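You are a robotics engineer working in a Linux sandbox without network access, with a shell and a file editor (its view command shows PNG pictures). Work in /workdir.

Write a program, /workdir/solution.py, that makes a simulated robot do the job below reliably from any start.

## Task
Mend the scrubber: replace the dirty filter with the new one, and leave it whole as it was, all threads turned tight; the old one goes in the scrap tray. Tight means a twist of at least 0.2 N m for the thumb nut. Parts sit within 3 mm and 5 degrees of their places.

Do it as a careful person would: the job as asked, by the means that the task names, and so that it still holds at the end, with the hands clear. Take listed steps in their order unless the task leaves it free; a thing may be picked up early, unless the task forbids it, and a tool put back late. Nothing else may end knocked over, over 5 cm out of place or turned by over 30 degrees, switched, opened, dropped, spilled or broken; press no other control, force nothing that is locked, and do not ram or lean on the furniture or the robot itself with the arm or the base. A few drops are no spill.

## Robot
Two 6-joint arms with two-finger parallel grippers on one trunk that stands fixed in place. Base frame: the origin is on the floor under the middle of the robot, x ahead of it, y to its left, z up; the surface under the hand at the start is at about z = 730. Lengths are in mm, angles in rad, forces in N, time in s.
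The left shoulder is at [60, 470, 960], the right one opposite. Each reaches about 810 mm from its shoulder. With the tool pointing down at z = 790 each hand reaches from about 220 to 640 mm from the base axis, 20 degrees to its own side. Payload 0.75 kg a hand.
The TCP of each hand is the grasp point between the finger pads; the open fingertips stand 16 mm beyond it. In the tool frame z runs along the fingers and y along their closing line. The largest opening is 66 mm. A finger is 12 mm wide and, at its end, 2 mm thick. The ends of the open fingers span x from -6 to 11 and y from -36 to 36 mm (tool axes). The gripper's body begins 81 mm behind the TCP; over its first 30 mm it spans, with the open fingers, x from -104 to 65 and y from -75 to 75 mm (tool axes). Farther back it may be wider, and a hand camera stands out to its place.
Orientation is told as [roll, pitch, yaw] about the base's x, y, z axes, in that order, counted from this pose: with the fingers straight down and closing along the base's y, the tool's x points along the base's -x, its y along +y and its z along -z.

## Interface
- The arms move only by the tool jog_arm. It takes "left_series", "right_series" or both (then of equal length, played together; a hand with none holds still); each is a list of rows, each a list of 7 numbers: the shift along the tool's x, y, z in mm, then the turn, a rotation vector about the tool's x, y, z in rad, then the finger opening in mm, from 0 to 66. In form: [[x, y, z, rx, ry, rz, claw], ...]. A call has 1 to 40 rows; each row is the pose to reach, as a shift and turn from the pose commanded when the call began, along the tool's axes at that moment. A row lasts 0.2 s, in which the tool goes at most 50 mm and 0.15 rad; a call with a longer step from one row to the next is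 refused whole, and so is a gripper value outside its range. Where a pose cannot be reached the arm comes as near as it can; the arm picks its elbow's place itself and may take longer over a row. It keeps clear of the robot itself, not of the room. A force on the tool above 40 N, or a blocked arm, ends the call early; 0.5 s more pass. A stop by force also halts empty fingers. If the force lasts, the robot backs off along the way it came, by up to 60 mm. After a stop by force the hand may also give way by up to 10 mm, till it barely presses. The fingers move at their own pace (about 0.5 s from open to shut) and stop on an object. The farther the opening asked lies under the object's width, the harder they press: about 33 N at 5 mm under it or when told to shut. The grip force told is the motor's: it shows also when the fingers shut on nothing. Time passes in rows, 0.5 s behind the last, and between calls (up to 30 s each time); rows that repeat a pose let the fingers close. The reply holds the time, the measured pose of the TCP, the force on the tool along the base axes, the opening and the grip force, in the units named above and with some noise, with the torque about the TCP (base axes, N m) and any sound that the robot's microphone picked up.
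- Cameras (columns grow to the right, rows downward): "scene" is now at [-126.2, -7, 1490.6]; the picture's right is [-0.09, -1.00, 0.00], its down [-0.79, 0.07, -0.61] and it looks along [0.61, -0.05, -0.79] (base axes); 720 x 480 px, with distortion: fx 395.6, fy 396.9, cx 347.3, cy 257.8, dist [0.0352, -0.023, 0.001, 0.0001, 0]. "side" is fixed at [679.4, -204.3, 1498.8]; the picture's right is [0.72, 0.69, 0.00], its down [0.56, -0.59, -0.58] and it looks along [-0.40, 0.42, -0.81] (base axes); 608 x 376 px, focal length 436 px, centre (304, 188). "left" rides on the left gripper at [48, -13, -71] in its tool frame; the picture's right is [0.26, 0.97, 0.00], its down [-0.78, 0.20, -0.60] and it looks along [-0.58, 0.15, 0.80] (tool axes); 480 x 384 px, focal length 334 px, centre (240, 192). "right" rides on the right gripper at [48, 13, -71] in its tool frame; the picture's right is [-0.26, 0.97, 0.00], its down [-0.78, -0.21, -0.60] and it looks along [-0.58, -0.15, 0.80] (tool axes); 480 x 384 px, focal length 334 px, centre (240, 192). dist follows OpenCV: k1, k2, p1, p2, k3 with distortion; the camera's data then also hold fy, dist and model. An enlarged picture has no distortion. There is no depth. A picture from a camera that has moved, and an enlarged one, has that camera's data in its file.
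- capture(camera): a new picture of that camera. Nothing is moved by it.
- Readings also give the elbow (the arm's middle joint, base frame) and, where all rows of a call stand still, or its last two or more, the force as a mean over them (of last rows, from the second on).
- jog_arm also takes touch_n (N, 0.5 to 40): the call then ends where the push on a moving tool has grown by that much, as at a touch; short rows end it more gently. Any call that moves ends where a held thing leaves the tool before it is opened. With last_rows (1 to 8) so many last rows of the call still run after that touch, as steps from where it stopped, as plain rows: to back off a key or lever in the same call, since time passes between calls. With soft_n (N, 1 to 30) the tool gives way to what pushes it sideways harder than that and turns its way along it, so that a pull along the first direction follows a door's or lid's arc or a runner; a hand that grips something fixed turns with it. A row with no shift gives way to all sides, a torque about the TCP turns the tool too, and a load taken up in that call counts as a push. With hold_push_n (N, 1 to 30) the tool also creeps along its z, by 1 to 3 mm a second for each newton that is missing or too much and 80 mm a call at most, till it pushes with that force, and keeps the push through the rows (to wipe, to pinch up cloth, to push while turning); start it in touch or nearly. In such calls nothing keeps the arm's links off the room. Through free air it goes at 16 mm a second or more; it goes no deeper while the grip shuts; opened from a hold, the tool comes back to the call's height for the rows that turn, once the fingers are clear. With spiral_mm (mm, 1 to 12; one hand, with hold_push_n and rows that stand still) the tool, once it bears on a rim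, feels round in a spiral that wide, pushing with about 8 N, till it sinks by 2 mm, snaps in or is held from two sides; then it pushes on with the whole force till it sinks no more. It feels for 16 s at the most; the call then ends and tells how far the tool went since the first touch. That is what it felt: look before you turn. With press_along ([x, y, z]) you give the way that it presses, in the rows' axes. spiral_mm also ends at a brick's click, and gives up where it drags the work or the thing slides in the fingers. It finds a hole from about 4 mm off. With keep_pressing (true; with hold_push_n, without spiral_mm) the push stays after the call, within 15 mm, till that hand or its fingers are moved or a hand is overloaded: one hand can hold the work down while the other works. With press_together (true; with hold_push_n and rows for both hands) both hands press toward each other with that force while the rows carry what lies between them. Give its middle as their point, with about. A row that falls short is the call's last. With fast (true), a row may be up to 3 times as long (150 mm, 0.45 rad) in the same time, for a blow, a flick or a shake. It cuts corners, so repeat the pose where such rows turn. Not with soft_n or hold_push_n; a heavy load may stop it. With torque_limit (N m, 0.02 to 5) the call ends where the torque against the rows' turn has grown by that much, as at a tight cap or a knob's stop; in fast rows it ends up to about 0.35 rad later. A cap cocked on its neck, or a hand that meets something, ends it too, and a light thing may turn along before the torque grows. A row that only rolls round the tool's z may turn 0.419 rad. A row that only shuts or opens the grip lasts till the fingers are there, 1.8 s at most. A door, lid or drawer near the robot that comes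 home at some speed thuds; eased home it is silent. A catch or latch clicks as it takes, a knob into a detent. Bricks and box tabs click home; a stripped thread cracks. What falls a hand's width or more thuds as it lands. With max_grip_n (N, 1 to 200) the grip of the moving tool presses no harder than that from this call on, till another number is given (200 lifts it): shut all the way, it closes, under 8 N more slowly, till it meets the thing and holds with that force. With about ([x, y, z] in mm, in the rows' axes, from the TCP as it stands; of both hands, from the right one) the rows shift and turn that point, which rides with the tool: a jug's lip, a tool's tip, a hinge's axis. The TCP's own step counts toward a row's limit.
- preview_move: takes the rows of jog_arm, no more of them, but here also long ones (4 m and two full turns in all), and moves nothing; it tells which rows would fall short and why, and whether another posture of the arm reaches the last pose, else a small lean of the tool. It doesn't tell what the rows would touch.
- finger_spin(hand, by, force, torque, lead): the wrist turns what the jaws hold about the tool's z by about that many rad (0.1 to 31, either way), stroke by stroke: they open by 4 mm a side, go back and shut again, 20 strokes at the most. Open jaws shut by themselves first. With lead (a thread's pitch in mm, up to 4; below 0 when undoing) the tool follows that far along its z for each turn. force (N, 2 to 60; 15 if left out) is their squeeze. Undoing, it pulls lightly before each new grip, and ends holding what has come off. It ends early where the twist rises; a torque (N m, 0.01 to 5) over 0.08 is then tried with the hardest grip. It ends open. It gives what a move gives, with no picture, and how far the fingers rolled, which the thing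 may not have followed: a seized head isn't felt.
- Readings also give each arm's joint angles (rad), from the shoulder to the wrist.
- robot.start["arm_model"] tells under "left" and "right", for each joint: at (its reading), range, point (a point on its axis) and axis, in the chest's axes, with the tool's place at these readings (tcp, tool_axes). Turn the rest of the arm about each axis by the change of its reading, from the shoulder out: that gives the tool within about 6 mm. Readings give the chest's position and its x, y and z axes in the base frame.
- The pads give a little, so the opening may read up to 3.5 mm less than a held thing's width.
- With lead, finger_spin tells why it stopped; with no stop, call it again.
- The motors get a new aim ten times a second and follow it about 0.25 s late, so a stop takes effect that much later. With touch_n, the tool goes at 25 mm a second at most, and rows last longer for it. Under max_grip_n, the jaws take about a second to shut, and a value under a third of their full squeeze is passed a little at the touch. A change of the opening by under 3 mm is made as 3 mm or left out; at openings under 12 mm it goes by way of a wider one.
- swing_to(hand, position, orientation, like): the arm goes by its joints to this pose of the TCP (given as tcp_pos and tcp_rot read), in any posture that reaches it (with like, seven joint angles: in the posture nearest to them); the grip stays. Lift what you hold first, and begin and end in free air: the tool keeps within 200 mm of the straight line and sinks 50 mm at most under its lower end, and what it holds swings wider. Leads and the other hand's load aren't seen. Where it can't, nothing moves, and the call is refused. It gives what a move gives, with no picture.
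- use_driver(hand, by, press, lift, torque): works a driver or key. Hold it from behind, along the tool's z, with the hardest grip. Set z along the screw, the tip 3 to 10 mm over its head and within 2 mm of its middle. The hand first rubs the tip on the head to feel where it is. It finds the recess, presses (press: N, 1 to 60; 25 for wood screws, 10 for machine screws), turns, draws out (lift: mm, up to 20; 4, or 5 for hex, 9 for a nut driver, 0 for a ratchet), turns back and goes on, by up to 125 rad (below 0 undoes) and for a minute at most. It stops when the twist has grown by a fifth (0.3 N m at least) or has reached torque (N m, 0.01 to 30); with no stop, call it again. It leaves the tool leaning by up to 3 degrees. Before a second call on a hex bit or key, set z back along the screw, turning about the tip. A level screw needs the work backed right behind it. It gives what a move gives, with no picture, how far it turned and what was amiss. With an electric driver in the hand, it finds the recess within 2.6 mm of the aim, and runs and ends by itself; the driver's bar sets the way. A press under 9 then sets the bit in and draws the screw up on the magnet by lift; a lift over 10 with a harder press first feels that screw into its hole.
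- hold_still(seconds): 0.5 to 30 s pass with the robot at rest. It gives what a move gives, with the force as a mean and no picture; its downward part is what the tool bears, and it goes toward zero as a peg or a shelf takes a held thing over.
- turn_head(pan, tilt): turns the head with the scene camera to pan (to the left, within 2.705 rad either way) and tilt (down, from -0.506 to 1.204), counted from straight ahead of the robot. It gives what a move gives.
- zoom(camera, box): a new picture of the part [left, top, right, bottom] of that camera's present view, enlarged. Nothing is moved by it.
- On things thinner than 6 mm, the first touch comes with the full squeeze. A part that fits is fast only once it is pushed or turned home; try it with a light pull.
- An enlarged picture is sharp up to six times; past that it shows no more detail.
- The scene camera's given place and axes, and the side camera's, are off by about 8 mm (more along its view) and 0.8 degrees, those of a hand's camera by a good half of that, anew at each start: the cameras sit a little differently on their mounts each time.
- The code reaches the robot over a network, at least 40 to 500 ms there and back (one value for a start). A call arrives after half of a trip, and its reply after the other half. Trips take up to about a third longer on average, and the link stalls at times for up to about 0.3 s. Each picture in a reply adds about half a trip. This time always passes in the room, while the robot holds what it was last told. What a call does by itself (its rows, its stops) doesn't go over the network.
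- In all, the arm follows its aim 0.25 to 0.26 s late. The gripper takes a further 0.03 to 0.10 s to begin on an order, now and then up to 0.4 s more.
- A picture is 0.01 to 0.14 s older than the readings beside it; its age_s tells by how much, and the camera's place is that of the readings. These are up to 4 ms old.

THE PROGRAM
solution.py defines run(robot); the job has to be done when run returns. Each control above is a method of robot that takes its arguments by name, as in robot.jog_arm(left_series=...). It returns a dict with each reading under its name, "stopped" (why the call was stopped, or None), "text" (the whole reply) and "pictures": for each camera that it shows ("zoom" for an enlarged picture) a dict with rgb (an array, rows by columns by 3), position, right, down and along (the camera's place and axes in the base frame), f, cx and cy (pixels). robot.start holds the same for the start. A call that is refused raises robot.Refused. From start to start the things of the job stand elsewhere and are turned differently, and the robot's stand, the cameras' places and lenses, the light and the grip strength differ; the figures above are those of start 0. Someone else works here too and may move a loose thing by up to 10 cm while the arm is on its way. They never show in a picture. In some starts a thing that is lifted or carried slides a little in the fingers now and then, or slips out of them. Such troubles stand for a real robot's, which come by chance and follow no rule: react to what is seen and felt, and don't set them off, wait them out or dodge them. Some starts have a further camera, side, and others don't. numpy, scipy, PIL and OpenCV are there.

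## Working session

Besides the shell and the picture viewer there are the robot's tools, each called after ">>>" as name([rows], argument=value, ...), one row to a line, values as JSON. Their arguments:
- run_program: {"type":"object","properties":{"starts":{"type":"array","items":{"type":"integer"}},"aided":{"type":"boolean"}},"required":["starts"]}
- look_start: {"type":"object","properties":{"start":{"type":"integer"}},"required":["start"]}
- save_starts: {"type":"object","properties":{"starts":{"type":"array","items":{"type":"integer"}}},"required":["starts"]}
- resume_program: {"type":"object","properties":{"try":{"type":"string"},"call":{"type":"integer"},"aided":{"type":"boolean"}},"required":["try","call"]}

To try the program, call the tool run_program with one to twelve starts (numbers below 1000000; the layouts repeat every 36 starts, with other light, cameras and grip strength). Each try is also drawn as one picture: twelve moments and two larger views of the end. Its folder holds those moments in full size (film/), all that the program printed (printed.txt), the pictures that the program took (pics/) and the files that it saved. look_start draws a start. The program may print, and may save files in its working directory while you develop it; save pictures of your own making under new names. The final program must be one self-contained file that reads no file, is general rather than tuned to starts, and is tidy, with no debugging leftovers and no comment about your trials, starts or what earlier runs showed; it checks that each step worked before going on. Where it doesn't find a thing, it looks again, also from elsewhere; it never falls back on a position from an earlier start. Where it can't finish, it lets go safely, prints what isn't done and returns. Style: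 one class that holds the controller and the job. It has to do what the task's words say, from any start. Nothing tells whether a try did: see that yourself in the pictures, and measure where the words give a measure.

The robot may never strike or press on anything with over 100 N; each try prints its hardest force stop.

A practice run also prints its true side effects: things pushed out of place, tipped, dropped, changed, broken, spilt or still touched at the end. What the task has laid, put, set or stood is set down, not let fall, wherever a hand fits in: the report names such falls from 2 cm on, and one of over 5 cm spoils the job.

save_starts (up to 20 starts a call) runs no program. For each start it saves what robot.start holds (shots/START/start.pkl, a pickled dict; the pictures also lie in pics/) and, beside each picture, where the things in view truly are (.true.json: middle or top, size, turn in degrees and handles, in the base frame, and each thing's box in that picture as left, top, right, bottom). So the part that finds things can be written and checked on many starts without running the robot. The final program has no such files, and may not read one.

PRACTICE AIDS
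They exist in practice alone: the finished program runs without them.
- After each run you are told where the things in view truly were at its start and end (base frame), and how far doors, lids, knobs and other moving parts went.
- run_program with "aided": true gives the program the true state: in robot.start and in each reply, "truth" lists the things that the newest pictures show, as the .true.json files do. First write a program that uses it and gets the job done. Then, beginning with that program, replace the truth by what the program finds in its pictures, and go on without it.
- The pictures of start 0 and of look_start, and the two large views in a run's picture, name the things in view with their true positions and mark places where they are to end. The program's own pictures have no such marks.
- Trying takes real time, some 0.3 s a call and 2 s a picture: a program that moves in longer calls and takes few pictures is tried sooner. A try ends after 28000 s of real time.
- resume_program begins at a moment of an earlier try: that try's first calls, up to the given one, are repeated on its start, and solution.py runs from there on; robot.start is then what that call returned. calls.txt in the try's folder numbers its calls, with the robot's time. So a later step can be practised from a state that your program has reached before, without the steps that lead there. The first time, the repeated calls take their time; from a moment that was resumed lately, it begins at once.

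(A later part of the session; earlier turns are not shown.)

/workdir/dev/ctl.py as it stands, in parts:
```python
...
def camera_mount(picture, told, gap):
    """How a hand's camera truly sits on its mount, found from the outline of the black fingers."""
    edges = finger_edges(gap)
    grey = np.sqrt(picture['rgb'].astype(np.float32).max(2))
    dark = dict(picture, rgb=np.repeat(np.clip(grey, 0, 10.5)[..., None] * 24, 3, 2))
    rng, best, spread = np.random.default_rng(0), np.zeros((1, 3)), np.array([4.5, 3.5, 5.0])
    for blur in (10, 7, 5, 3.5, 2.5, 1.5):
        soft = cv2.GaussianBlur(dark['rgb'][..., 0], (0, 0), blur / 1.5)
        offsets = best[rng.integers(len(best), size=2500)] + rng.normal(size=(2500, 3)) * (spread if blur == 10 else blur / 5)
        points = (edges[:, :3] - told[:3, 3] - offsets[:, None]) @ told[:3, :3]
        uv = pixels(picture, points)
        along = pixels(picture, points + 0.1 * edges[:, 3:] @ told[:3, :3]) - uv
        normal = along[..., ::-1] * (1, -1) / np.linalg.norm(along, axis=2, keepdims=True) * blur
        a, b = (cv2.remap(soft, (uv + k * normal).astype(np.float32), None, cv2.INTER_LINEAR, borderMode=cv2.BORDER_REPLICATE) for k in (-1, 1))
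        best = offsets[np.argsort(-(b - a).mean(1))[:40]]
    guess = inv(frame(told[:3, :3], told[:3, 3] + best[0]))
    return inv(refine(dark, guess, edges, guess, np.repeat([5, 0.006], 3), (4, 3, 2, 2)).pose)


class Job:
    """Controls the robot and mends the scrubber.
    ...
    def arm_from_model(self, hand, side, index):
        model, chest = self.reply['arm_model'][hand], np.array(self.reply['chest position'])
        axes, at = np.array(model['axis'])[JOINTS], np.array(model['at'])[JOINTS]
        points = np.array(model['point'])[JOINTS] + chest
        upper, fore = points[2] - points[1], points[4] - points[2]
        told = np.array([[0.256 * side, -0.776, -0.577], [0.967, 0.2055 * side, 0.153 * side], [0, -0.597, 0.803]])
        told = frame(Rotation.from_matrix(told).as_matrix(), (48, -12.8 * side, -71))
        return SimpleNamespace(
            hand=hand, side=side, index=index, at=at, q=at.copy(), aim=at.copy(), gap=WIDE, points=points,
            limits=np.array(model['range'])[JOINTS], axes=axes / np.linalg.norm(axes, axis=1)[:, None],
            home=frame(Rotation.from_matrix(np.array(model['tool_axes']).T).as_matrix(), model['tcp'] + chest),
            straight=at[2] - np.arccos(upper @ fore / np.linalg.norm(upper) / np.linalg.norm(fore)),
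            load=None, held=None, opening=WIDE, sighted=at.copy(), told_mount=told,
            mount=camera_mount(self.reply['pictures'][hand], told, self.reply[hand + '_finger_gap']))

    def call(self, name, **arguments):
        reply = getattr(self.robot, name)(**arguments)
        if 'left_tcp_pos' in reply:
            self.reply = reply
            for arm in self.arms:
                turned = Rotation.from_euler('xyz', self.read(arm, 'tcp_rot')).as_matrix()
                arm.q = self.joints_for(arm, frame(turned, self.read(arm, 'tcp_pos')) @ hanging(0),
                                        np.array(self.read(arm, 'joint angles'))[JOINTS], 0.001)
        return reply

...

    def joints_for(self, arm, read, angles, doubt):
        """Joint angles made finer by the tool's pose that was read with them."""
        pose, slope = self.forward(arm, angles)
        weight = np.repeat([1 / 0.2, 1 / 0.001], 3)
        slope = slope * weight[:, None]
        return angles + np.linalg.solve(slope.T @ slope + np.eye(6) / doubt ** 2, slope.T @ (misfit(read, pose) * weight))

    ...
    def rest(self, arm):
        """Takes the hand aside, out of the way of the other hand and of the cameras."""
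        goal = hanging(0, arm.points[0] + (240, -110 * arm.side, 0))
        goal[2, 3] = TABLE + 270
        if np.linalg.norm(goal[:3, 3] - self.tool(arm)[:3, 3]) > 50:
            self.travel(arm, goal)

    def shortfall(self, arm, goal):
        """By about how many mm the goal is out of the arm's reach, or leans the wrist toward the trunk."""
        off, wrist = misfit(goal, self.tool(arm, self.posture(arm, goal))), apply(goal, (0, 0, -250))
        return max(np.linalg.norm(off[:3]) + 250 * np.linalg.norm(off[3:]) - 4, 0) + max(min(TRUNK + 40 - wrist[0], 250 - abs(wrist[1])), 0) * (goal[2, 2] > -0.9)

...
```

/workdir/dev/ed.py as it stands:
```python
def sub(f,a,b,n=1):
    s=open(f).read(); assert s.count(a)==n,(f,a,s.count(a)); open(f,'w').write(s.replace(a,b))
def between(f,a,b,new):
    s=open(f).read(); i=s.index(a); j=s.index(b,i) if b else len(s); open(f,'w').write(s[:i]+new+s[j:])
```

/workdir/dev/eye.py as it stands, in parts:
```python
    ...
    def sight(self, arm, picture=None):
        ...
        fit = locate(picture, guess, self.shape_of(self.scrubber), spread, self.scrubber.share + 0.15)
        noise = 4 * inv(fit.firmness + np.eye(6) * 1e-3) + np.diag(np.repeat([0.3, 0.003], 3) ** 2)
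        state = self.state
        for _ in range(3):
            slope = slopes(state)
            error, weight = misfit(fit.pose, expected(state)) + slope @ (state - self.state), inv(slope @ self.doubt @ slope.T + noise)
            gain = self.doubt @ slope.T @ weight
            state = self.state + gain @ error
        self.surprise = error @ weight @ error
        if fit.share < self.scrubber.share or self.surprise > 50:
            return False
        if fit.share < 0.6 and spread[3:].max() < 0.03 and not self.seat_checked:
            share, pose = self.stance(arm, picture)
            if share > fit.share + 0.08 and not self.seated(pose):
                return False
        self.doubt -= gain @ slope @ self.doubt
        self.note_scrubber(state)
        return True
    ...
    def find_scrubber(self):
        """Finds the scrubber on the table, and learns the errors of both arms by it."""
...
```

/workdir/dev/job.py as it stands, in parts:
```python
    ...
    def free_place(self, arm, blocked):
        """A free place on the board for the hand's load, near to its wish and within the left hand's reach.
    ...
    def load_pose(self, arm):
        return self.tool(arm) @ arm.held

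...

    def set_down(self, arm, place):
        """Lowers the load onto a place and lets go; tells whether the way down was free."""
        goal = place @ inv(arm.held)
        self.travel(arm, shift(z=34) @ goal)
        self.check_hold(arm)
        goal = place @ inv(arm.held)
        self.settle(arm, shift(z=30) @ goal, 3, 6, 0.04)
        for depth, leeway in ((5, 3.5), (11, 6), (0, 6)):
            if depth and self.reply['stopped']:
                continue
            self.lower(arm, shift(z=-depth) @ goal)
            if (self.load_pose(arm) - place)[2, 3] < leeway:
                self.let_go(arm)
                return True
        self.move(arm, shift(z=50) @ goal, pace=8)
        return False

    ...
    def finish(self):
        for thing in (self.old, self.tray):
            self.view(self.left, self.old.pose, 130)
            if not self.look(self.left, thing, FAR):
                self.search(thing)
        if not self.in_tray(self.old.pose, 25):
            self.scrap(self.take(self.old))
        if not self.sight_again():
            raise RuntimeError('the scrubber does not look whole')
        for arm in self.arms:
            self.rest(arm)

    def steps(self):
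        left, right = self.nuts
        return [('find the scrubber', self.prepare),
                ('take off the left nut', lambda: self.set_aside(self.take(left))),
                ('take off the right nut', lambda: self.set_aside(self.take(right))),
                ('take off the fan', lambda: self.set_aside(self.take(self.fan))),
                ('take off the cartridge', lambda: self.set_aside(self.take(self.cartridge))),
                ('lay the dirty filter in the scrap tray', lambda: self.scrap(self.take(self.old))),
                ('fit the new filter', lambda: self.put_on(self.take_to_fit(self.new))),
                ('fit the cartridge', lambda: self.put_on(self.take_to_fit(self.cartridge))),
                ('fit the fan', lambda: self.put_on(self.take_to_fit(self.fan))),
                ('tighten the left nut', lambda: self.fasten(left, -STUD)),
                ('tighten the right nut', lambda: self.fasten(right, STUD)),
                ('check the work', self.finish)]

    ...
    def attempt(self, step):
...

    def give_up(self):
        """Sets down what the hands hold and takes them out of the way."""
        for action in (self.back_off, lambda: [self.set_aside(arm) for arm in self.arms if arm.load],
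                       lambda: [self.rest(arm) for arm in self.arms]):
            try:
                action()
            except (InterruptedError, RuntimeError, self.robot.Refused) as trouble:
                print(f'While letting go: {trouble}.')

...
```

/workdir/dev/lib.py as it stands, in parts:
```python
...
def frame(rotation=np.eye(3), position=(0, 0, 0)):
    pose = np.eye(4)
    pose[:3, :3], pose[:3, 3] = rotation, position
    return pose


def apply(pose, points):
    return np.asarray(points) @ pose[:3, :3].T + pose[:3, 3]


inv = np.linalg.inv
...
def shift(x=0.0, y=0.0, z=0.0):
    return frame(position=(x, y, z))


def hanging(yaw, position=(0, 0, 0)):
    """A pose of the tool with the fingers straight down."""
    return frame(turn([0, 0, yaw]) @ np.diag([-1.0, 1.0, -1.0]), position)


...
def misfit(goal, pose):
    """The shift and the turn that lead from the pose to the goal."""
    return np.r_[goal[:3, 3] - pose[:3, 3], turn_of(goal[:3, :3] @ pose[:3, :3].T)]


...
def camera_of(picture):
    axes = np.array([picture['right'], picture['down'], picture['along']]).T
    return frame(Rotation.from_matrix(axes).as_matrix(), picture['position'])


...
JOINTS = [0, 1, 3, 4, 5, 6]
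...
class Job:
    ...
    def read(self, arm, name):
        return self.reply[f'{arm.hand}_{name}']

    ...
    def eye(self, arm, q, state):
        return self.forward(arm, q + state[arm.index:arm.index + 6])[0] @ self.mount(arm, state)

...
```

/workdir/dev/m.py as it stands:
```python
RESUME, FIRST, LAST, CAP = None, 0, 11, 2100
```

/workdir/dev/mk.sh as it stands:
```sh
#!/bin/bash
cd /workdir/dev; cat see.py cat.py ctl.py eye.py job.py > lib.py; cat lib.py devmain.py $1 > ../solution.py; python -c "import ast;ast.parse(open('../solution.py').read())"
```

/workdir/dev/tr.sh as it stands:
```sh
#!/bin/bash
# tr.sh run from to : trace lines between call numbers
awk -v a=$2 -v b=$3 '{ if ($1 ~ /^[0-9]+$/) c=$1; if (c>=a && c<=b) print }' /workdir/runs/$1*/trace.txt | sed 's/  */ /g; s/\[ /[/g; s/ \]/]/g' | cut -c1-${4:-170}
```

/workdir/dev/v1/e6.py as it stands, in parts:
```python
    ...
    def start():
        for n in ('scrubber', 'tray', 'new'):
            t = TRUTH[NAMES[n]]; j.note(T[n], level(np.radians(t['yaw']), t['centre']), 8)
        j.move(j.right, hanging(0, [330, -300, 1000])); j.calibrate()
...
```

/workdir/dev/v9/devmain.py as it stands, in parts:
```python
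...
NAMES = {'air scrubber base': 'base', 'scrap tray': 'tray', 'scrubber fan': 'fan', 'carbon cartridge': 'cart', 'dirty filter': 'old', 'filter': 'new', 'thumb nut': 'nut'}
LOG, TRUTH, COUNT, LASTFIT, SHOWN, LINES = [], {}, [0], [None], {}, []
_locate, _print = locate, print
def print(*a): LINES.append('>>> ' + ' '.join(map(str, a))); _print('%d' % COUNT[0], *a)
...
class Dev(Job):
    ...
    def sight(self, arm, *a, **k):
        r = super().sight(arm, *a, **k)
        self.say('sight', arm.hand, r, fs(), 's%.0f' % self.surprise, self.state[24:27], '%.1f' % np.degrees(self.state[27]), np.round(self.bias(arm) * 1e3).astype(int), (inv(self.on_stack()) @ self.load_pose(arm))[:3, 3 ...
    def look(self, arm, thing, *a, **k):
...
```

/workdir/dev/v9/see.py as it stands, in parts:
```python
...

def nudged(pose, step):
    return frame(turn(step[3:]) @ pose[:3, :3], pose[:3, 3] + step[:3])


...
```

```bash
cd /workdir/dev; cat > t19.py <<'E'
import pickle,glob,json,sys
from lib import *
np.set_printoptions(precision=2,suppress=True,linewidth=200)
for f in sorted(glob.glob('../shots/*/start.pkl'))[:40]:
    s=pickle.load(open(f,'rb'))
    out=[]
    for h,side in (('left',1),('right',-1)):
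        T=frame(Rotation.from_euler('xyz',s[h+'_tcp_rot']).as_matrix(),s[h+'_tcp_pos'])@hanging(0)
        M=inv(T)@camera_of(s['pictures'][h])
        told = np.array([[0.256 * side, -0.776, -0.577], [0.967, 0.2055 * side, 0.153 * side], [0, -0.597, 0.803]])
        told = frame(Rotation.from_matrix(told).as_matrix(), (48, -12.8 * side, -71))
        out.append('%s %s f%.0f'%(M[:3,3],np.degrees(misfit(M,told)[3:]),s['pictures'][h]['f']))
    print(f.split('/')[2],*out)
E
python t19.py; ls ../runs/032_start157 ../runs/032_start157/pics | head -40; cat ../runs/032_start157/pics/000_left.json
```

```text
0 [ 47.58 -12.29 -71.56] [-0.03 -0.03  0.02] f334 [ 48.21  11.72 -70.5 ] [ 0.01 -0.05  0.03] f334
1 [ 48.1  -12.59 -71.5 ] [-0.11 -0.03 -0.04] f334 [ 47.6   12.75 -70.13] [-0.02 -0.03 -0.09] f334
10 [ 47.67 -12.98 -71.4 ] [-0.01  0.03 -0.04] f334 [ 48.99  13.42 -69.99] [ 0.02 -0.01 -0.01] f334
11 [ 48.3  -13.   -71.26] [ 0.01 -0.05  0.1 ] f334 [ 47.77  13.25 -70.83] [ 0.02 -0.08  0.08] f334
12 [ 48.14 -13.34 -71.34] [-0.04 -0.03 -0.03] f334 [ 48.47  12.99 -70.4 ] [-0.03  0.   -0.  ] f334
13 [ 47.89 -12.54 -71.44] [-0.05 -0.04 -0.04] f334 [ 48.59  12.26 -70.21] [ 0.01  0.06 -0.1 ] f334
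14 [ 48.33 -12.48 -71.59] [-0.03  0.1  -0.07] f334 [ 47.37  11.96 -70.58] [-0.01  0.07  0.02] f334
15 [ 47.84 -12.82 -71.42] [-0.03 -0.07  0.07] f334 [ 48.59  13.07 -70.37] [-0.04 -0.04 -0.03] f334
16 [ 47.9  -12.66 -71.28] [ 0.02 -0.05  0.01] f334 [ 48.65  12.25 -70.32] [ 0.02 -0.06  0.04] f334
17 [ 48.15 -13.04 -71.64] [-0.01 -0.1  -0.02] f334 [ 47.8   13.35 -70.24] [ 0.01 -0.1  -0.07] f334
18 [ 48.3  -12.89 -71.4 ] [-0.05  0.02 -0.04] f334 [ 47.41  13.49 -70.41] [-0.04  0.02 -0.01] f334
19 [ 47.78 -12.5  -71.54] [ 0.06  0.05 -0.  ] f334 [ 48.41  11.98 -70.23] [-0.06  0.01 -0.02] f334
2 [ 49.44 -12.81 -70.65] [ 0.02 -0.02  0.02] f334 [ 47.96  12.14 -70.59] [0.05 0.01 0.05] f334
20 [ 47.82 -12.45 -71.39] [0.01 0.01 0.01] f334 [ 48.83  11.89 -70.48] [-0.05  0.05  0.04] f334
21 [ 47.79 -13.01 -71.56] [ 0.08  0.02 -0.05] f334 [ 48.17  13.32 -70.62] [0.01 0.04 0.01] f334
22 [ 47.98 -13.04 -71.04] [-0.04  0.04 -0.02] f334 [ 48.37  13.36 -70.79] [-0.04  0.09 -0.02] f334
23 [ 48.56 -12.3  -71.46] [ 0.05 -0.03 -0.08] f334 [ 47.13  12.02 -70.6 ] [-0.03  0.04 -0.02] f334
24 [ 47.73 -13.1  -71.16] [0.03 0.07 0.01] f334 [ 48.53  13.2  -70.4 ] [ 0.07 -0.03 -0.02] f334
25 [ 47.97 -12.46 -71.08] [ 0.05 -0.01 -0.12] f334 [ 47.42  11.96 -70.7 ] [-0.06  0.01 -0.12] f334
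26 [ 47.73 -12.8  -71.35] [ 0.02 -0.02  0.02] f334 [ 48.73  12.92 -70.6 ] [-0.01  0.04  0.06] f334
27 [ 48.47 -12.8  -71.55] [ 0.04  0.06 -0.05] f334 [ 47.07  13.06 -70.29] [-0.03  0.08 -0.02] f334
28 [ 47.74 -12.86 -71.29] [-0.05 -0.06 -0.01] f334 [ 48.38  13.06 -70.63] [-0.03 -0.05  0.  ] f334
29 [ 48.06 -12.6  -71.35] [-0.06 -0.05  0.04] f334 [ 47.97  12.02 -70.5 ] [-0.06 -0.06  0.11] f334
3 [ 48.58 -12.81 -71.71] [ 0.1   0.09 -0.06] f334 [ 47.23  13.12 -70.61] [-0.05  0.08 -0.05] f334
30 [ 48.42 -13.24 -71.33] [-0.01 -0.04  0.01] f334 [ 47.78  13.4  -70.57] [ 0.02 -0.08  0.09] f334
31 [ 47.6  -12.54 -71.43] [-0.13  0.09 -0.09] f334 [ 48.51  12.15 -70.32] [-0.12 -0.02 -0.05] f334
32 [ 48.24 -12.55 -71.23] [-0.06  0.02 -0.  ] f334 [ 47.57  12.87 -70.3 ] [-0.1  -0.06  0.03] f334
33 [ 48.42 -12.55 -71.48] [ 0.16 -0.03 -0.03] f334 [ 47.15  12.9  -70.4 ] [0.08 0.06 0.02] f334
34 [ 48.3  -13.09 -71.3 ] [ 0.05  0.01 -0.02] f334 [ 47.85  13.55 -70.73] [ 0.02  0.04 -0.08] f334
35 [ 48.04 -12.69 -71.2 ] [-0.03  0.07  0.05] f334 [ 47.59  12.9  -70.4 ] [-0.    0.08 -0.05] f334
4 [ 48.04 -12.5  -71.16] [ 0.08 -0.09 -0.03] f334 [ 48.07  12.39 -70.49] [ 0.11 -0.    0.06] f334
5 [ 47.64 -12.95 -71.34] [ 0.09  0.1  -0.09] f334 [ 50.05  13.48 -69.37] [ 0.02  0.03 -0.03] f334
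6 [ 48.38 -12.76 -71.38] [-0.02  0.1   0.04] f334 [ 47.41  12.82 -70.32] [-0.04  0.05  0.01] f334
7 [ 46.81 -12.02 -69.19] [ 0.08 -0.08  0.02] f334 [ 47.95  12.73 -69.81] [ 0.02  0.01 -0.01] f334
8 [ 48.39 -12.56 -71.52] [-0.01 -0.01 -0.02] f334 [ 47.27  13.09 -70.51] [-0.01 -0.02  0.03] f334
9 [ 47.76 -12.65 -71.78] [0.07 0.07 0.04] f334 [ 48.92  12.62 -70.38] [ 0.   -0.02 -0.03] f334
../runs/032_start157:
calls.txt
ck_0_0.pkl
ck_1_19.pkl
ck_2_168.pkl
film
film.png
log.pkl
pics
printed.txt
solution.py
trace.txt

../runs/032_start157/pics:
000_left.json
000_left.png
000_right.json
000_right.png
000_scene.json
000_scene.png
000_side.json
000_side.png
005_scene.json
005_scene.png
006_zoom.json
006_zoom.png
009_left.json
009_left.png
011_left.json
011_left.png
014_left.json
014_left.png
018_right.json
018_right.png
021_right.json
021_right.png
024_zoom.json
024_zoom.png
025_zoom.json
025_zoom.png
{"position": [346.4, 271.9, 1143.0], "right": [-0.2554, 0.9668, 0.009], "down": [0.7814, 0.2009, 0.5907], "along": [0.5693, 0.1579, -0.8068], "f": 333.8, "cx": 240.0, "cy": 192.0, "age_s": 0.028}
```

```bash
cd /workdir/dev; cat > t19.py <<'E'
import pickle,glob,json,sys
from lib import *
np.set_printoptions(precision=2,suppress=True,linewidth=200)
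run=sys.argv[1]
L=pickle.load(open(f'../runs/{run}/log.pkl','rb'))
n=0;last=None
for l in L:
    if l[0]!='fit':
        n+=1
        if 'left_tcp_pos' in l[2]: last=l[2]; ln=n
        if l[0]=='capture': cap=l; 
        continue
    p=l[1]['pic']
    if 'q' in p and int(sys.argv[2])<=n<=int(sys.argv[3]):
        h=cap[1]['camera']
        T=frame(Rotation.from_euler('xyz',last[h+'_tcp_rot']).as_matrix(),last[h+'_tcp_pos'])@hanging(0)
        M=inv(T)@camera_of(p)
        print(n,ln,h,last[h+'_tcp_pos'],M[:3,3],p['position'],list(cap[2].keys())[:5], (p['q']-np.array(last[h+'_joint angles'])[JOINTS])*1e3)
E
python t19.py 032_start157 270 330; ./tr.sh 032_start157 280 330 230
```

```text
271 270 left [428.0, 47.2, 848.8] [ 43.56 -10.83 -64.84] [470.5  38.8 914.7] ['stopped', 'text', 'taken', 'truth'] [ 5.69  3.95 11.97 -0.35 -6.31 -0.23]
271 270 left [428.0, 47.2, 848.8] [ 43.56 -10.83 -64.84] [470.5  38.8 914.7] ['stopped', 'text', 'taken', 'truth'] [ 5.69  3.95 11.97 -0.35 -6.31 -0.23]
271 270 left [428.0, 47.2, 848.8] [ 43.56 -10.83 -64.84] [470.5  38.8 914.7] ['stopped', 'text', 'taken', 'truth'] [ 5.69  3.95 11.97 -0.35 -6.31 -0.23]
289 288 left [428.7, 47.9, 851.7] [ 43.7  -10.73 -64.66] [471.5  39.5 917.3] ['stopped', 'text', 'taken', 'truth'] [ 6.72  3.95 11.3   0.25 -7.75 -1.08]
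289 288 left [428.7, 47.9, 851.7] [ 43.7  -10.73 -64.66] [471.5  39.5 917.3] ['stopped', 'text', 'taken', 'truth'] [ 6.72  3.95 11.3   0.25 -7.75 -1.08]
289 288 left [428.7, 47.9, 851.7] [ 43.7  -10.73 -64.66] [471.5  39.5 917.3] ['stopped', 'text', 'taken', 'truth'] [ 6.72  3.95 11.3   0.25 -7.75 -1.08]
302 301 left [429.4, 44.7, 852.4] [ 43.58 -11.17 -64.84] [471.9  37.5 918.5] ['stopped', 'text', 'taken', 'truth'] [ 6.7   5.17 10.4  -0.09 -8.48  0.48]
302 301 left [429.4, 44.7, 852.4] [ 43.58 -11.17 -64.84] [471.9  37.5 918.5] ['stopped', 'text', 'taken', 'truth'] [ 6.7   5.17 10.4  -0.09 -8.48  0.48]
302 301 left [429.4, 44.7, 852.4] [ 43.58 -11.17 -64.84] [471.9  37.5 918.5] ['stopped', 'text', 'taken', 'truth'] [ 6.7   5.17 10.4  -0.09 -8.48  0.48]
313 312 left [426.0, 47.7, 846.7] [ 43.51 -11.42 -64.75] [449.4  10.4 912.1] ['stopped', 'text', 'taken', 'truth'] [-0.48  3.9  15.41  0.34 -7.49 -0.44]
313 312 left [426.0, 47.7, 846.7] [ 43.51 -11.42 -64.75] [449.4  10.4 912.1] ['stopped', 'text', 'taken', 'truth'] [-0.48  3.9  15.41  0.34 -7.49 -0.44]
316 315 left [342.4, 110.7, 789.1] [ 43.69 -11.94 -64.3 ] [301.3  97.8 854.9] ['stopped', 'text', 'taken', 'truth'] [-7.25 16.76 -6.2  -1.07 -9.99 -4.03]
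323 322 left [283.4, 112.4, 783.3] [ 43.3  -11.88 -64.53] [243.7  99.4 849.9] ['stopped', 'text', 'taken', 'truth'] [-7.46 17.02 -4.87 -1.67 -9.86 -4.94]
330 329 left [348.4, 173.5, 779.0] [ 43.13 -11.7  -64.79] [307.6 160.8 845.1] ['stopped', 'text', 'taken', 'truth'] [-6.91 17.81 -7.77 -2.29 -9.92 -4.57]
280 t439 settle 2 True [0.5 0.2 -0.6 -0. -0.1 0.1]
281 t440 TRUE fan 429,83,816,-90,1; nut 429,47,834,93,1
281 t440 roll J7 -2.750 gap 24.7 33.1 F [-1.7, 2.2, -0.1] M -0.03 [428.5 54.6 848.2]
283 t444 TRUE nut 429,48,835,47,0
283 t444 roll J7 2.735 gap 24.7 32.5 F [-6.9, 8.8, 7.9] M -0.02 [431.4 57.2 848.4]
287 t449 lift 2 1.6
289 t453 sight left True #67 0.59 [-0.1 0.1 -0.3 0.1 0.2 -0.1] s1 [428.8 89.1 738.3] -89.5 [-11 -14 -3 1 26 -74] 
289 t453 rise 4.32 exp 5.37 #68 0.53 [-0. 0.4 -1.1 -0.1 -0. 0.]
292 t459 settle 2 True [-0.7 -0.2 0.1 -0.2 -0.1 -0.1]
294 t461 roll J7 -2.747 gap 24.7 33.2 F [3.4, -4.8, 7.8] M 0.03 [429.5 55.2 848.2]
296 t464 TRUE nut 429,49,835,146,0
296 t464 roll J7 -1.028 gap 24.7 32.8 F [0.3, -1.5, 2.6] M -0.03 [429.8 51.7 848.4]
300 t469 lift 2 -0.8
302 t471 sight left True #70 0.58 [-0.3 0. 0. 0.1 0.1 0.] s1 [428.7 89.2 738.3] -89.4 [-11 -14 -3 1 26 -74] 
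302 t471 rise 5.25 exp 5.65 #71 0.52 [-0.2 0.8 -0.4 -0.2 0. 0.]
305 t477 settle 2 True [0.1 -0.7 0.2 0.1 0.1 -0.1]
307 t479 TRUE nut 429,47,835,147,1
307 t479 roll J7 -2.745 gap 24.8 32.7 F [1.7, -0.7, 1.3] M 0.0 [427.8 55.1 848.4]
309 t484 TRUE old 429,85,777,-90,1; nut 429,47,836,100,2
309 t484 roll J7 2.735 gap 24.1 33.0 F [-1.4, 4.4, 6.0] M 0.0 [431.1 56.6 847.8]
310 t484 roll J7 2.744 gap 24.1 33.4 F [-0.6, 3.3, 8.0] M -0.03 [431.1 56.7 847.8]
311 t486 TRUE cart 429,85,796,-90,0; nut 427,45,839,100,1
312 t487 TRUE nut 427,44,843,100,1
312 t487 lift 2 -1.6
313 t487 hold right nut True #72 0.31 [0.4 -2. 1.6 0.7 -2.7 -0.] [-2.5 1. 3.9 1.2 -2.4 -0.]
314 t487 spots scrap tray 0.56 [448.7 254.9 739.] y-0 t0.0
314 t487 spots new filter 0.70 [373.4 -87.4 737.8] y30 t0.0; 0.08 [439.7 329.2 738.2] y0 t0.0; 0.06 [522.1 339.9 738.3] y-0 t0.0; 0.03 [304.8 -138. 738.2] y-2 t0.0
314 t487 place right nut [338.4 118.4 738.3] y1 t0.0
315 t495 TRUE nut 338,111,785,-4,1
316 t495 hold right nut True #79 0.43 [-1.5 -0.7 2.6 0.1 -0.5 0.] [-4.2 0.3 6.5 1.3 -2.9 -0.]
317 t497 TRUE nut 337,115,774,-4,2
317 t497 settle 1 True [-0.8 -0.4 -1.4 0.1 0.3 0.1]
318 t501 STOP row 14 (left hand): touch
318 t501 TRUE nut 336,115,752,-4,2
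318 t501 move press [343.7 119.1 762.] [-0.4 -0.7 -14.6 -0. 0.4 -0.3] [-1.6, 0.6, 6.8]
319 t503 STOP row 7 (left hand): touch
319 t503 move press [344.2 118.3 762.2] [-0.9 0.1 -20.8 0.2 0.5 -0.4] [-0.9, 0.5, 4.3]
320 t505 TRUE nut 336,116,793,-4,2
321 t505 spots scrap tray 0.28 [448.1 252.7 738.3] y-0 t0.0
321 t505 spots new filter 0.71 [373.4 -87.4 737.7] y30 t0.0; 0.08 [442.5 329.1 738.2] y-0 t0.0; 0.07 [260.8 -164.1 738.6] y-0 t0.0; 0.04 [309.9 -139.1 737.9] y-0 t0.0
321 t505 place right nut [278.4 117.8 738.3] y1 t0.0
322 t510 TRUE nut 279,113,780,-4,2
323 t510 hold right nut True #85 0.50 [-0.9 -0.4 1.2 0.1 1.4 0.] [-5.1 -0.1 7.6 1.4 -1.5 -0.]
324 t512 TRUE nut 278,115,774,-4,2
324 t512 settle 1 True [-1.1 0.3 -0.9 -0.8 -1. -0.1]
325 t516 STOP row 12 (left hand): touch
325 t516 TRUE nut 275,116,752,-4,1
325 t516 move press [282.4 119.3 761.2] [1.5 -1. -14.8 -0.5 -0.5 -0.4] [-2.4, 2.9, -0.2]
326 t517 STOP row 6 (left hand): touch
326 t517 move press [283.4 117.8 761.3] [0.5 0.5 -20.9 -0.1 -0.3 -0.4] [0.1, -0.8, 5.3]
327 t520 TRUE nut 276,115,794,-5,1
328 t520 spots scrap tray 0.05 [431.3 264.4 738.5] y87 t0.0
328 t520 spots new filter 0.70 [373.4 -87.4 737.7] y30 t0.0; 0.07 [417.3 329.1 738.3] y-0 t0.0; 0.04 [335.6 340.1 738.6] y-0 t0.0; 0.03 [299.4 -137.9 738.] y-2 t0.0
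328 t520 place right nut [345.3 178.4 738.3] y1 t0.0
329 t526 TRUE nut 344,173,776,-4,1
330 t526 hold right nut True #91 0.45 [-0.6 0.1 0.9 -0.2 0.9 0.] [-5.7 -0.1 8.5 1.2 -0.6 0.]
```

```bash
cd /workdir/dev; cat > t20.py <<'E'
import pickle,glob,json,sys
from lib import *
np.set_printoptions(precision=1,suppress=True,linewidth=200)
for run in sorted(glob.glob('../runs/03[02]_*')+glob.glob('../runs/02[12]_*')):
    try: L=pickle.load(open(f'{run}/log.pkl','rb'))
    except Exception as e: print(run,e); continue
    n=0;last=None;R={'left':[],'right':[]}
    for l in L:
        if l[0]!='fit':
            n+=1
            if 'left_tcp_pos' in l[2]: last=l[2]; ln=n
            if l[0]=='capture': cap=l; 
            continue
        p=l[1]['pic']
        if 'q' in p:
            h=cap[1]['camera']
            if h not in R: continue
            T=frame(Rotation.from_euler('xyz',last[h+'_tcp_rot']).as_matrix(),last[h+'_tcp_pos'])@hanging(0)
            M=inv(T)@camera_of(p)
            side=1 if h=='left' else -1
            told = np.array([[0.256 * side, -0.776, -0.577], [0.967, 0.2055 * side, 0.153 * side], [0, -0.597, 0.803]])
            told = frame(Rotation.from_matrix(told).as_matrix(), (48, -12.8 * side, -71))
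            R[h].append(misfit(M,told)*[1,1,1,57.3,57.3,57.3])
    print(run[8:],*['%s'%np.median(R[h],0) for h in R if R[h]], np.std(R['left'],0))
E
python t20.py
```

```text
021_start109 [ 0.   0.1 -0.4 -0.  -0.1 -0. ] [ 0.1 -0.3  0.8 -0.2 -0.1 -0.1] [0.3 0.3 0.2 0.1 0.1 0.3]
021_start110 [ 0.   0.  -0.5  0.  -0.  -0.1] [ 0.4 -0.6  0.6 -0.   0.  -0.1] [0.3 0.2 0.2 0.1 0.1 0.2]
021_start113 [ 0.   0.5 -0.4  0.   0.   0.1] [-0.5  0.2  0.5 -0.  -0.   0. ] [0.2 0.4 0.4 0.  0.1 0.2]
021_start114 [ 0.3  0.2 -0.5 -0.1 -0.   0. ] [1.8 0.9 1.7 0.1 0.1 0. ] [0.4 0.2 0.6 0.1 0.1 0.1]
021_start116 [ 0.   0.1 -0.6 -0.1 -0.   0.1] [ 0.6  0.5  0.6 -0.1  0.   0. ] [0.3 0.4 0.2 0.1 0.1 0.3]
021_start118 [ 0.   0.2 -0.4  0.1 -0.  -0.1] [-0.5 -0.2  0.5 -0.  -0.1 -0.1] [0.2 0.4 0.3 0.1 0.1 0.2]
021_start119 [-0.   0.1 -0.4  0.   0.   0. ] [ 0.1 -0.7  0.5 -0.  -0.   0. ] [0.3 0.2 0.2 0.  0.  0.3]
021_start120 [ 0.1 -0.  -0.5 -0.   0.   0. ] [ 0.6 -0.6  0.4 -0.  -0.   0. ] [0.3 0.4 0.4 0.1 0.  0.2]
021_start122 [ 0.   0.1 -0.5 -0.   0.   0. ] [-0.7 -0.3  0.7  0.  -0.   0. ] [0.3 0.3 0.4 0.1 0.1 0.2]
021_start127 [ 0.   0.  -0.3 -0.  -0.   0. ] [ 0.5 -0.2  0.4 -0.   0.   0. ] [0.2 0.3 0.3 0.  0.1 0.2]
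021_start135 [-0.1  0.  -0.6  0.   0.   0.1] [-0.1 -0.7  0.7  0.  -0.   0.1] [0.4 0.3 0.4 0.1 0.1 0.3]
021_start140 [-0.   0.  -0.5 -0.   0.   0.1] [-0.1 -0.6  0.4  0.1 -0.   0. ] [0.3 0.2 0.5 0.  0.1 0.2]
022_start110 [-0.   0.  -0.5 -0.  -0.  -0.1] [ 0.5 -0.6  0.7 -0.  -0.  -0.1] [0.3 0.2 0.2 0.1 0.1 0.1]
022_start113 [ 0.   0.4 -0.4  0.  -0.   0.1] [-0.5  0.3  0.4  0.   0.   0.1] [0.2 0.3 0.2 0.  0.1 0.2]
022_start114 [ 0.2 -0.  -0.5 -0.   0.   0. ] [ 1.5  1.1  1.6 -0.   0.1  0. ] [0.3 0.4 0.3 0.1 0.1 0.2]
022_start123 [ 0.   0.1 -0.4 -0.   0.   0. ] [-0.7 -0.2  0.6  0.   0.   0. ] [0.3 0.3 0.4 0.1 0.1 0.2]
022_start124 [ 0.2 -0.  -0.5  0.   0.   0. ] [-0.5  0.4  0.5 -0.   0.   0. ] [0.3 0.4 0.3 0.  0.1 0.3]
022_start129 [-0.1  0.1 -0.4 -0.  -0.   0. ] [ 0.  -0.7  0.6 -0.1 -0.   0. ] [0.3 0.2 0.3 0.1 0.1 0.2]
022_start130 [ 0.1 -0.1 -0.5 -0.   0.  -0. ] [ 0.5  0.5  0.6  0.   0.  -0. ] [0.3 0.4 0.4 0.  0.  0.2]
022_start131 [ 0.2 -0.  -0.5 -0.  -0.  -0.1] [ 0.7  0.7  0.8 -0.1 -0.  -0. ] [0.3 0.4 0.2 0.  0.1 0.2]
022_start137 [-0.  -0.2 -0.5  0.   0.   0. ] [ 0.3 -0.9  0.6 -0.   0.   0. ] [0.3 0.4 0.3 0.  0.1 0.2]
022_start138 [ 0.1 -0.  -0.4  0.  -0.  -0. ] [ 0.4  0.6  0.3 -0.  -0.  -0. ] [0.2 0.4 0.3 0.1 0.1 0.3]
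022_start139 [ 0.2 -0.  -0.5  0.   0.   0. ] [-0.2  0.3  0.6 -0.  -0.   0. ] [0.3 0.4 0.2 0.  0.  0.3]
022_start141 [ 0.3  0.1 -0.6 -0.  -0.  -0. ] [-0.6  0.6  0.4 -0.1  0.  -0. ] [0.3 0.4 0.3 0.1 0.1 0.2]
030_start142 [ 0.   0.4 -0.5  0.  -0.  -0.1] [-0.8 -0.2  0.6 -0.1  0.  -0.1] [0.2 0.4 0.4 0.  0.1 0.1]
030_start143 [-0.6  0.1  0.   0.  -0.   0. ] [ 0.1 -1.   0.6 -0.  -0.   0. ] [0.4 0.3 0.5 0.  0.1 0.3]
030_start144 [-0.   0.1 -0.3  0.  -0.   0. ] [-0.2 -0.7  0.6 -0.  -0.1  0. ] [0.2 0.3 0.2 0.1 0.1 0.3]
030_start145 [ 0.1  0.  -0.4  0.   0.   0. ] [-0.8  0.2  0.6 -0.  -0.   0. ] [0.3 0.4 0.2 0.1 0.1 0.3]
030_start146 [ 0.2  0.  -0.5 -0.   0.   0.1] [-0.5  0.6  0.9  0.1  0.1 -0. ] [0.3 0.4 0.2 0.1 0.1 0.3]
030_start147 [ 0.   0.1 -0.4  0.  -0.   0. ] [-0.5 -0.3  0.5 -0.   0.   0. ] [0.2 0.3 0.4 0.1 0.1 0.2]
030_start148 [-0.1  0.1 -0.3 -0.  -0.  -0. ] [-0.6 -0.2  0.5 -0.  -0.   0. ] [0.3 0.2 0.2 0.  0.1 0.2]
030_start149 [-0.   0.1 -0.5  0.   0.  -0. ] [-0.1 -0.5  0.5 -0.   0.  -0. ] [0.3 0.3 0.2 0.1 0.1 0.2]
030_start150 [-0.   0.1 -0.3  0.  -0.  -0. ] [0.2 0.5 0.3 0.  0.1 0. ] [0.3 0.3 0.5 0.1 0.1 0.2]
030_start151 [ 0.   0.  -0.5 -0.  -0.   0. ] [-0.8 -0.6  0.6 -0.  -0.1 -0. ] [0.3 0.4 0.4 0.1 0.1 0.2]
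030_start152 [-0.   0.3 -0.5 -0.1  0.   0. ] [-0.2 -0.7  0.5  0.   0.1 -0.1] [0.3 0.3 0.2 0.1 0.1 0.2]
030_start153 [ 0.1 -0.2 -0.4 -0.   0.  -0.1] [ 0.3  0.2  0.5  0.   0.  -0.1] [0.3 0.4 0.4 0.1 0.1 0.3]
032_start154 [ 0.1  0.1 -0.3  0.1  0.  -0. ] [-0.5  0.1  0.4  0.  -0.1 -0. ] [0.2 0.3 0.3 0.1 0.1 0.2]
032_start155 [-0.1 -0.  -0.4 -0.1 -0.   0. ] [ 0.2 -0.6  1.  -0.1  0.1 -0. ] [0.3 0.3 0.3 0.1 0.1 0.3]
032_start156 [-0.8  0.1  0.7  0.  -0.   0. ] [ 0.6 -0.3  0.6  0.  -0.1  0. ] [0.3 0.3 0.3 0.1 0.  0.2]
032_start157 [-4.5  1.6  6.3 -0.  -0.   0.1] [ 2.8  1.3  2.8  0.  -0.  -0. ] [0.2 0.4 0.2 0.  0.  0.2]
032_start158 [ 0.   0.2 -0.5  0.1 -0.   0.1] [-0.7  0.3  0.5 -0.1 -0.1  0.1] [0.2 0.3 0.3 0.1 0.1 0.2]
032_start159 [ 0.2  0.1 -0.4  0.  -0.   0. ] [ 0.4  0.5  0.4 -0.  -0.1  0. ] [0.3 0.4 0.4 0.1 0.1 0.3]
032_start160 [ 0.2 -0.1 -0.5  0.   0.  -0. ] [-0.   0.1  0.6  0.   0.   0. ] [0.3 0.4 0.3 0.1 0.1 0.2]
032_start161 [ 0.1  0.  -0.3  0.  -0.  -0.1] [-0.3  0.2  0.4 -0.  -0.1 -0.1] [0.2 0.3 0.2 0.1 0.1 0.2]
032_start162 [ 0.1  0.1 -0.4  0.  -0.  -0.1] [-0.4  0.2  0.3 -0.  -0.  -0.1] [0.3 0.3 0.4 0.  0.1 0.3]
032_start163 [ 0.   0.  -0.4  0.   0.   0. ] [ 0.6  0.   0.5  0.1 -0.  -0. ] [0.2 0.4 0.4 0.1 0.1 0.2]
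032_start164 [-0.2 -0.  -0.5  0.   0.1 -0.1] [-0.3 -0.7  0.5  0.  -0.1 -0.1] [0.3 0.2 0.2 0.1 0.1 0.2]
032_start165 [-0.1  0.2 -0.6 -0.1 -0.  -0. ] [-0.7 -0.4  0.5 -0.1  0.1  0. ] [0.3 0.3 0.4 0.1 0.1 0.2]
```

```bash
cd /workdir/dev; cat > t21.py <<'E'
import pickle,glob,json,sys
from lib import *
np.set_printoptions(precision=2,suppress=True,linewidth=200)
for run in sorted(glob.glob('../runs/032_*')):
    L=pickle.load(open(f'{run}/log.pkl','rb'))
    n=0;last=None;A=[];B=[];seen=set();W=[]
    for l in L:
        if l[0]!='fit':
            n+=1
            if 'left_tcp_pos' in l[2]: last=l[2]; ln=n
            if l[0]=='capture': cap=l; 
            continue
        p=l[1]['pic']
        if 'q' in p and n not in seen and cap[1]['camera']=='left':
            seen.add(n);h='left';side=1
            T=frame(Rotation.from_euler('xyz',last[h+'_tcp_rot']).as_matrix(),last[h+'_tcp_pos'])@hanging(0)
            told = np.array([[0.256 * side, -0.776, -0.577], [0.967, 0.2055 * side, 0.153 * side], [0, -0.597, 0.803]])
            told = frame(Rotation.from_matrix(told).as_matrix(), (48, -12.8 * side, -71))
            T2=camera_of(p)@inv(told)
            A.append(np.c_[T[:3,:3],np.eye(3)[:,:2]]);B.append((T2-T)[:3,3]);W.append(misfit(T2,T)[3:]*57.3)
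    x=np.linalg.lstsq(np.vstack(A),np.hstack(B),rcond=None)[0]
    r=np.array([b-a@x for a,b in zip(A,B)])
    print(run[8:],len(A),x,'std',r.std(0),'max',abs(r).max(0),'rot',np.std(W,0),abs(np.array(W)).max(0))
E
python t21.py
```

```text
032_start154 118 [ 0.07  0.07 -0.31  0.04 -0.21] std [0.2  0.19 0.29] max [0.6  0.68 1.45] rot [0.04 0.05 0.19] [0.16 0.24 0.54]
032_start155 106 [ 0.02  0.03 -0.42 -0.21  0.24] std [0.18 0.17 0.3 ] max [0.47 0.57 1.67] rot [0.04 0.04 0.22] [0.15 0.25 0.75]
032_start156 111 [-0.71  0.24  0.67  0.18  0.31] std [0.16 0.18 0.24] max [0.43 0.58 1.14] rot [0.04 0.04 0.18] [0.12 0.14 0.51]
032_start157 42 [-4.72  1.31  6.29 -0.04 -0.28] std [0.2  0.17 0.2 ] max [0.36 0.39 0.64] rot [0.04 0.05 0.18] [0.12 0.11 0.76]
032_start158 113 [-0.   -0.01 -0.43 -0.21  0.02] std [0.16 0.16 0.29] max [0.45 0.45 1.64] rot [0.04 0.04 0.17] [0.27 0.15 0.62]
032_start159 110 [ 0.05  0.02 -0.36  0.12 -0.24] std [0.21 0.19 0.35] max [0.71 0.74 1.6 ] rot [0.06 0.05 0.22] [0.27 0.23 0.81]
032_start160 123 [ 0.07  0.05 -0.5   0.3  -0.27] std [0.17 0.17 0.23] max [0.45 0.79 1.19] rot [0.04 0.05 0.2 ] [0.22 0.17 0.79]
032_start161 105 [ 0.05  0.1  -0.33  0.09 -0.15] std [0.19 0.17 0.24] max [0.76 0.56 1.15] rot [0.05 0.05 0.21] [0.19 0.14 0.61]
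032_start162 107 [ 0.03  0.14 -0.4  -0.25 -0.14] std [0.22 0.22 0.34] max [0.87 0.74 2.7 ] rot [0.05 0.05 0.24] [0.2  0.16 0.76]
032_start163 116 [ 0.06  0.08 -0.38  0.35  0.12] std [0.18 0.18 0.35] max [0.46 0.57 1.94] rot [0.04 0.05 0.2 ] [0.12 0.28 0.67]
032_start164 106 [ 0.07  0.14 -0.51  0.    0.24] std [0.15 0.15 0.23] max [0.37 0.37 1.06] rot [0.04 0.03 0.13] [0.15 0.16 0.39]
032_start165 106 [ 0.05  0.06 -0.59 -0.51 -0.04] std [0.18 0.18 0.38] max [0.46 0.51 2.25] rot [0.04 0.05 0.21] [0.28 0.33 0.6 ]
```

```bash
cd /workdir/dev; python - <<'E'
from ed import *
print(open('ed.py').read())
E
cat > t22.py <<'E'
import pickle,glob,json,sys
from lib import *
np.set_printoptions(precision=1,suppress=True,linewidth=200)
O=[]
for run in sorted(glob.glob('../runs/03[02]_*')+glob.glob('../runs/022_*')):
    c,d=pickle.load(open(run+'/ck_0_0.pkl','rb'))
    s=d['reply']
    for a in d['arms']:
        h=a.hand
        T=frame(Rotation.from_euler('xyz',s[h+'_tcp_rot']).as_matrix(),s[h+'_tcp_pos'])@hanging(0)
        told=inv(T)@camera_of(s['pictures'][h])
        O.append((inv(told)@a.mount)[:3,3])
O=np.array(O);print(O.mean(0),O.std(0),O.min(0),O.max(0));print(np.sort(O[:,2]))
E
python t22.py
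```

```text
def sub(f,a,b,n=1):
    s=open(f).read(); assert s.count(a)==n,(f,a,s.count(a)); open(f,'w').write(s.replace(a,b))
def between(f,a,b,new):
    s=open(f).read(); i=s.index(a); j=s.index(b,i) if b else len(s); open(f,'w').write(s[:i]+new+s[j:])

[-0.7 -0.4  0.8] [2.8 3.1 6.3] [ -8.   -7.2 -16.9] [ 7.2 10.9 19.9]
[-16.9 -11.9 -11.4 -10.9  -9.9  -9.1  -8.3  -6.3  -5.4  -5.2  -4.7  -4.4  -4.4  -4.2  -4.   -3.9  -3.4  -3.4  -3.   -1.9  -1.8  -1.8  -1.1  -1.   -0.8  -0.5  -0.5  -0.2  -0.1  -0.    0.2   0.3   0.3
   0.6   0.7   1.1   1.1   1.2   1.5   1.6   1.7   1.7   1.9   2.    2.1   2.2   2.6   2.8   2.9   2.9   3.    3.2   3.5   3.6   4.    4.7   4.7   5.    5.    6.5   6.5   6.7   6.8   7.9   8.    8.8
   9.1  10.   12.4  12.9  13.5  19.9]
```

```bash
cd /workdir/dev; python - <<'E'
from ed import *
sub('ctl.py',"np.zeros((1, 3)), np.array([4.5, 3.5, 5.0])","np.zeros((1, 3)), np.array([3.5, 3.5, 8.0])")
sub('ctl.py',"points = (edges[:, :3] - told[:3, 3] - offsets[:, None]) @ told[:3, :3]","points = apply(inv(told), edges[:, :3]) - offsets[:, None]")
sub('ctl.py',"guess = inv(frame(told[:3, :3], told[:3, 3] + best[0]))","guess = inv(told @ shift(*best[0]))")
sub('ctl.py',"""        told = frame(Rotation.from_matrix(told).as_matrix(), (48, -12.8 * side, -71))
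""","""        picture = self.reply['pictures'][hand]
        told = frame(Rotation.from_matrix(told).as_matrix(), apply(inv(self.read_pose(hand)), picture['position']))
""")
sub('ctl.py',"mount=camera_mount(self.reply['pictures'][hand], told,","mount=camera_mount(picture, told,")
sub('ctl.py',"""                turned = Rotation.from_euler('xyz', self.read(arm, 'tcp_rot')).as_matrix()
                arm.q = self.joints_for(arm, frame(turned, self.read(arm, 'tcp_pos')) @ hanging(0),
                                        np.array(self.read(arm, 'joint angles'))[JOINTS], 0.001)
""","""                arm.q = self.joints_for(arm, self.read_pose(arm.hand), np.array(self.read(arm, 'joint angles'))[JOINTS], 0.001)
""")
sub('ctl.py',"""    def joints_for(self""","""    def read_pose(self, hand):
        return frame(Rotation.from_euler('xyz', self.reply[hand + '_tcp_rot']).as_matrix(), self.reply[hand + '_tcp_pos']) @ hanging(0)

    def joints_for(self""")
E
./mk.sh m.py
cat > t22.py <<'E'
import pickle,glob,json,sys
from lib import *
np.set_printoptions(precision=1,suppress=True,linewidth=200)
O=[]
for run in sorted(glob.glob('../runs/03[02]_*')+glob.glob('../runs/022_*')):
    c,d=pickle.load(open(run+'/ck_0_0.pkl','rb'))
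    j=Job(SimpleNamespace(start=d['reply']))
    for a,b in zip(d['arms'],j.arms):
        O.append(misfit(b.mount,a.mount)*[1,1,1,57.3,57.3,57.3])
        if abs(O[-1][:3]).max()>0.4: print(run,a.hand,O[-1],(inv(b.told_mount)@b.mount)[:3,3])
O=np.array(O);print(O.mean(0),O.std(0),O.min(0),O.max(0))
E
python t22.py
```

```text
[ 0.  0.  0.  0. -0.  0.] [0. 0. 0. 0. 0. 0.] [-0. -0. -0. -0. -0. -0.] [0. 0. 0. 0. 0. 0.]
```

```bash
cd /workdir/dev; python - <<'E'
from ed import *
sub('job.py','''    def set_down(self, arm, place):
        """Lowers the load onto a place and lets go; tells whether the way down was free."""''','''    def set_down(self, arm, place, anyway=False):
        """Lowers the load onto a place and lets go if the way down was free; tells whether it did."""''')
sub('job.py',"if (self.load_pose(arm) - place)[2, 3] < leeway:","if anyway or (self.load_pose(arm) - place)[2, 3] < leeway:")
between('job.py','    def give_up(self):',None,'''    def empty_hands(self):
        for arm in self.arms:
            if arm.load:
                self.set_down(arm, self.free_place(arm, []), anyway=True)

    def rest_both(self):
        for arm in self.arms:
            self.rest(arm)

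    def give_up(self):
        """Sets down what the hands hold and takes them out of the way."""
        for action in (self.back_off, self.empty_hands, self.rest_both):
            try:
                action()
            except Exception as trouble:
                print(f'While letting go: {trouble}.')

    def run(self):
        steps = self.steps()
        for index, (_, step) in enumerate(steps):
            try:
                self.attempt(step)
            except Exception as trouble:
                self.give_up()
                print(f'Stopped because {trouble}. Not done: {"; ".join(name for name, _ in steps[index:])}.')
                return
        print('The scrubber has its new filter, both nuts are tight and the dirty filter lies in the scrap tray.')
''')
sub('job.py',"""        for arm in self.arms:
            self.rest(arm)
        self.find_scrubber()""","""        self.rest_both()
        self.find_scrubber()""")
sub('job.py',"""does not look whole')
        for arm in self.arms:
            self.rest(arm)
""","""does not look whole')
        self.rest_both()
""")
sub('job.py',"""    def rest_both(self):
        for arm in self.arms:
            self.rest(arm)

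""","")
sub('ctl.py',"""    def shortfall(self""","""    def rest_both(self):
        for arm in self.arms:
            self.rest(arm)

    def shortfall(self""")
sub('eye.py',"""        for arm in self.arms:
            self.rest(arm)
        for camera in ('scene', 'side'):""","""        self.rest_both()
        for camera in ('scene', 'side'):""")
sub('eye.py',"""        self.surprise = error @ weight @ error
        if fit.share < self.scrubber.share or self.surprise > 50:""","""        if fit.share < self.scrubber.share or surprise(error, weight) > 50:""")
sub('see.py',"""def nudged(""","""def surprise(error, weight):
    return error @ weight @ error


def nudged(""")
sub('devmain.py',"'s%.0f' % self.surprise","'s%.0f' % LASTFIT[1]")
sub('devmain.py',"LOG, TRUTH, COUNT, LASTFIT, SHOWN, LINES = [], {}, [0], [None], {}, []","""LOG, TRUTH, COUNT, LASTFIT, SHOWN, LINES = [], {}, [0], [None, 0], {}, []
def surprise(error, weight):
    LASTFIT[1] = error @ weight @ error; return LASTFIT[1]""")
sub('devmain.py',"""    def steps(self):""","""    def give_up(self):
        print(traceback.format_exc())
        if self.reply['time'] < CAP: super().give_up()
    def steps(self):""")
E
./mk.sh m.py; mkdir -p v10; cp see.py cat.py ctl.py eye.py job.py devmain.py v10/; python t5.py 2>&1 | tail -5
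```

```text
31 380,85 new( 189   48   49) ( -30 -120   90)( -52  -82   90)(-180 -112   90)(  30 -120   90)[r 0.00 0 r23 s0]( 112 -120   90)[l 0.00 0 r14 s0] far0 2s
32 430,35 new(  45  -93  -20) ( -30 -135   90)( -45  -82   90)(-180 -112   90)( -98 -142   90)[l 0.00 0 r6 s0] far7 0s
33 430,35 new(  62 -104   54) ( -30 -135   90)( -30  -90   90)(-180 -112   90)( -98 -112   90)[l 0.00 0 r21 s0] far7 0s
34 430,35 new( 194    7  170) ( -30 -135   90)( -30  -90   90)(-180 -112   90)( -98 -112   90)[r 0.00 0 r26 s0](  45 -135   90)[l 0.00 0 r22 s0] far7 0s
35 430,35 new( 180 -103  -45) ( -30 -135   90)( -30  -90   90)(-180 -112   90)( -98 -112   90)[r 0.00 0 r26 s0](  45 -135   90)[l 0.00 0 r22 s0] far7 0s
```

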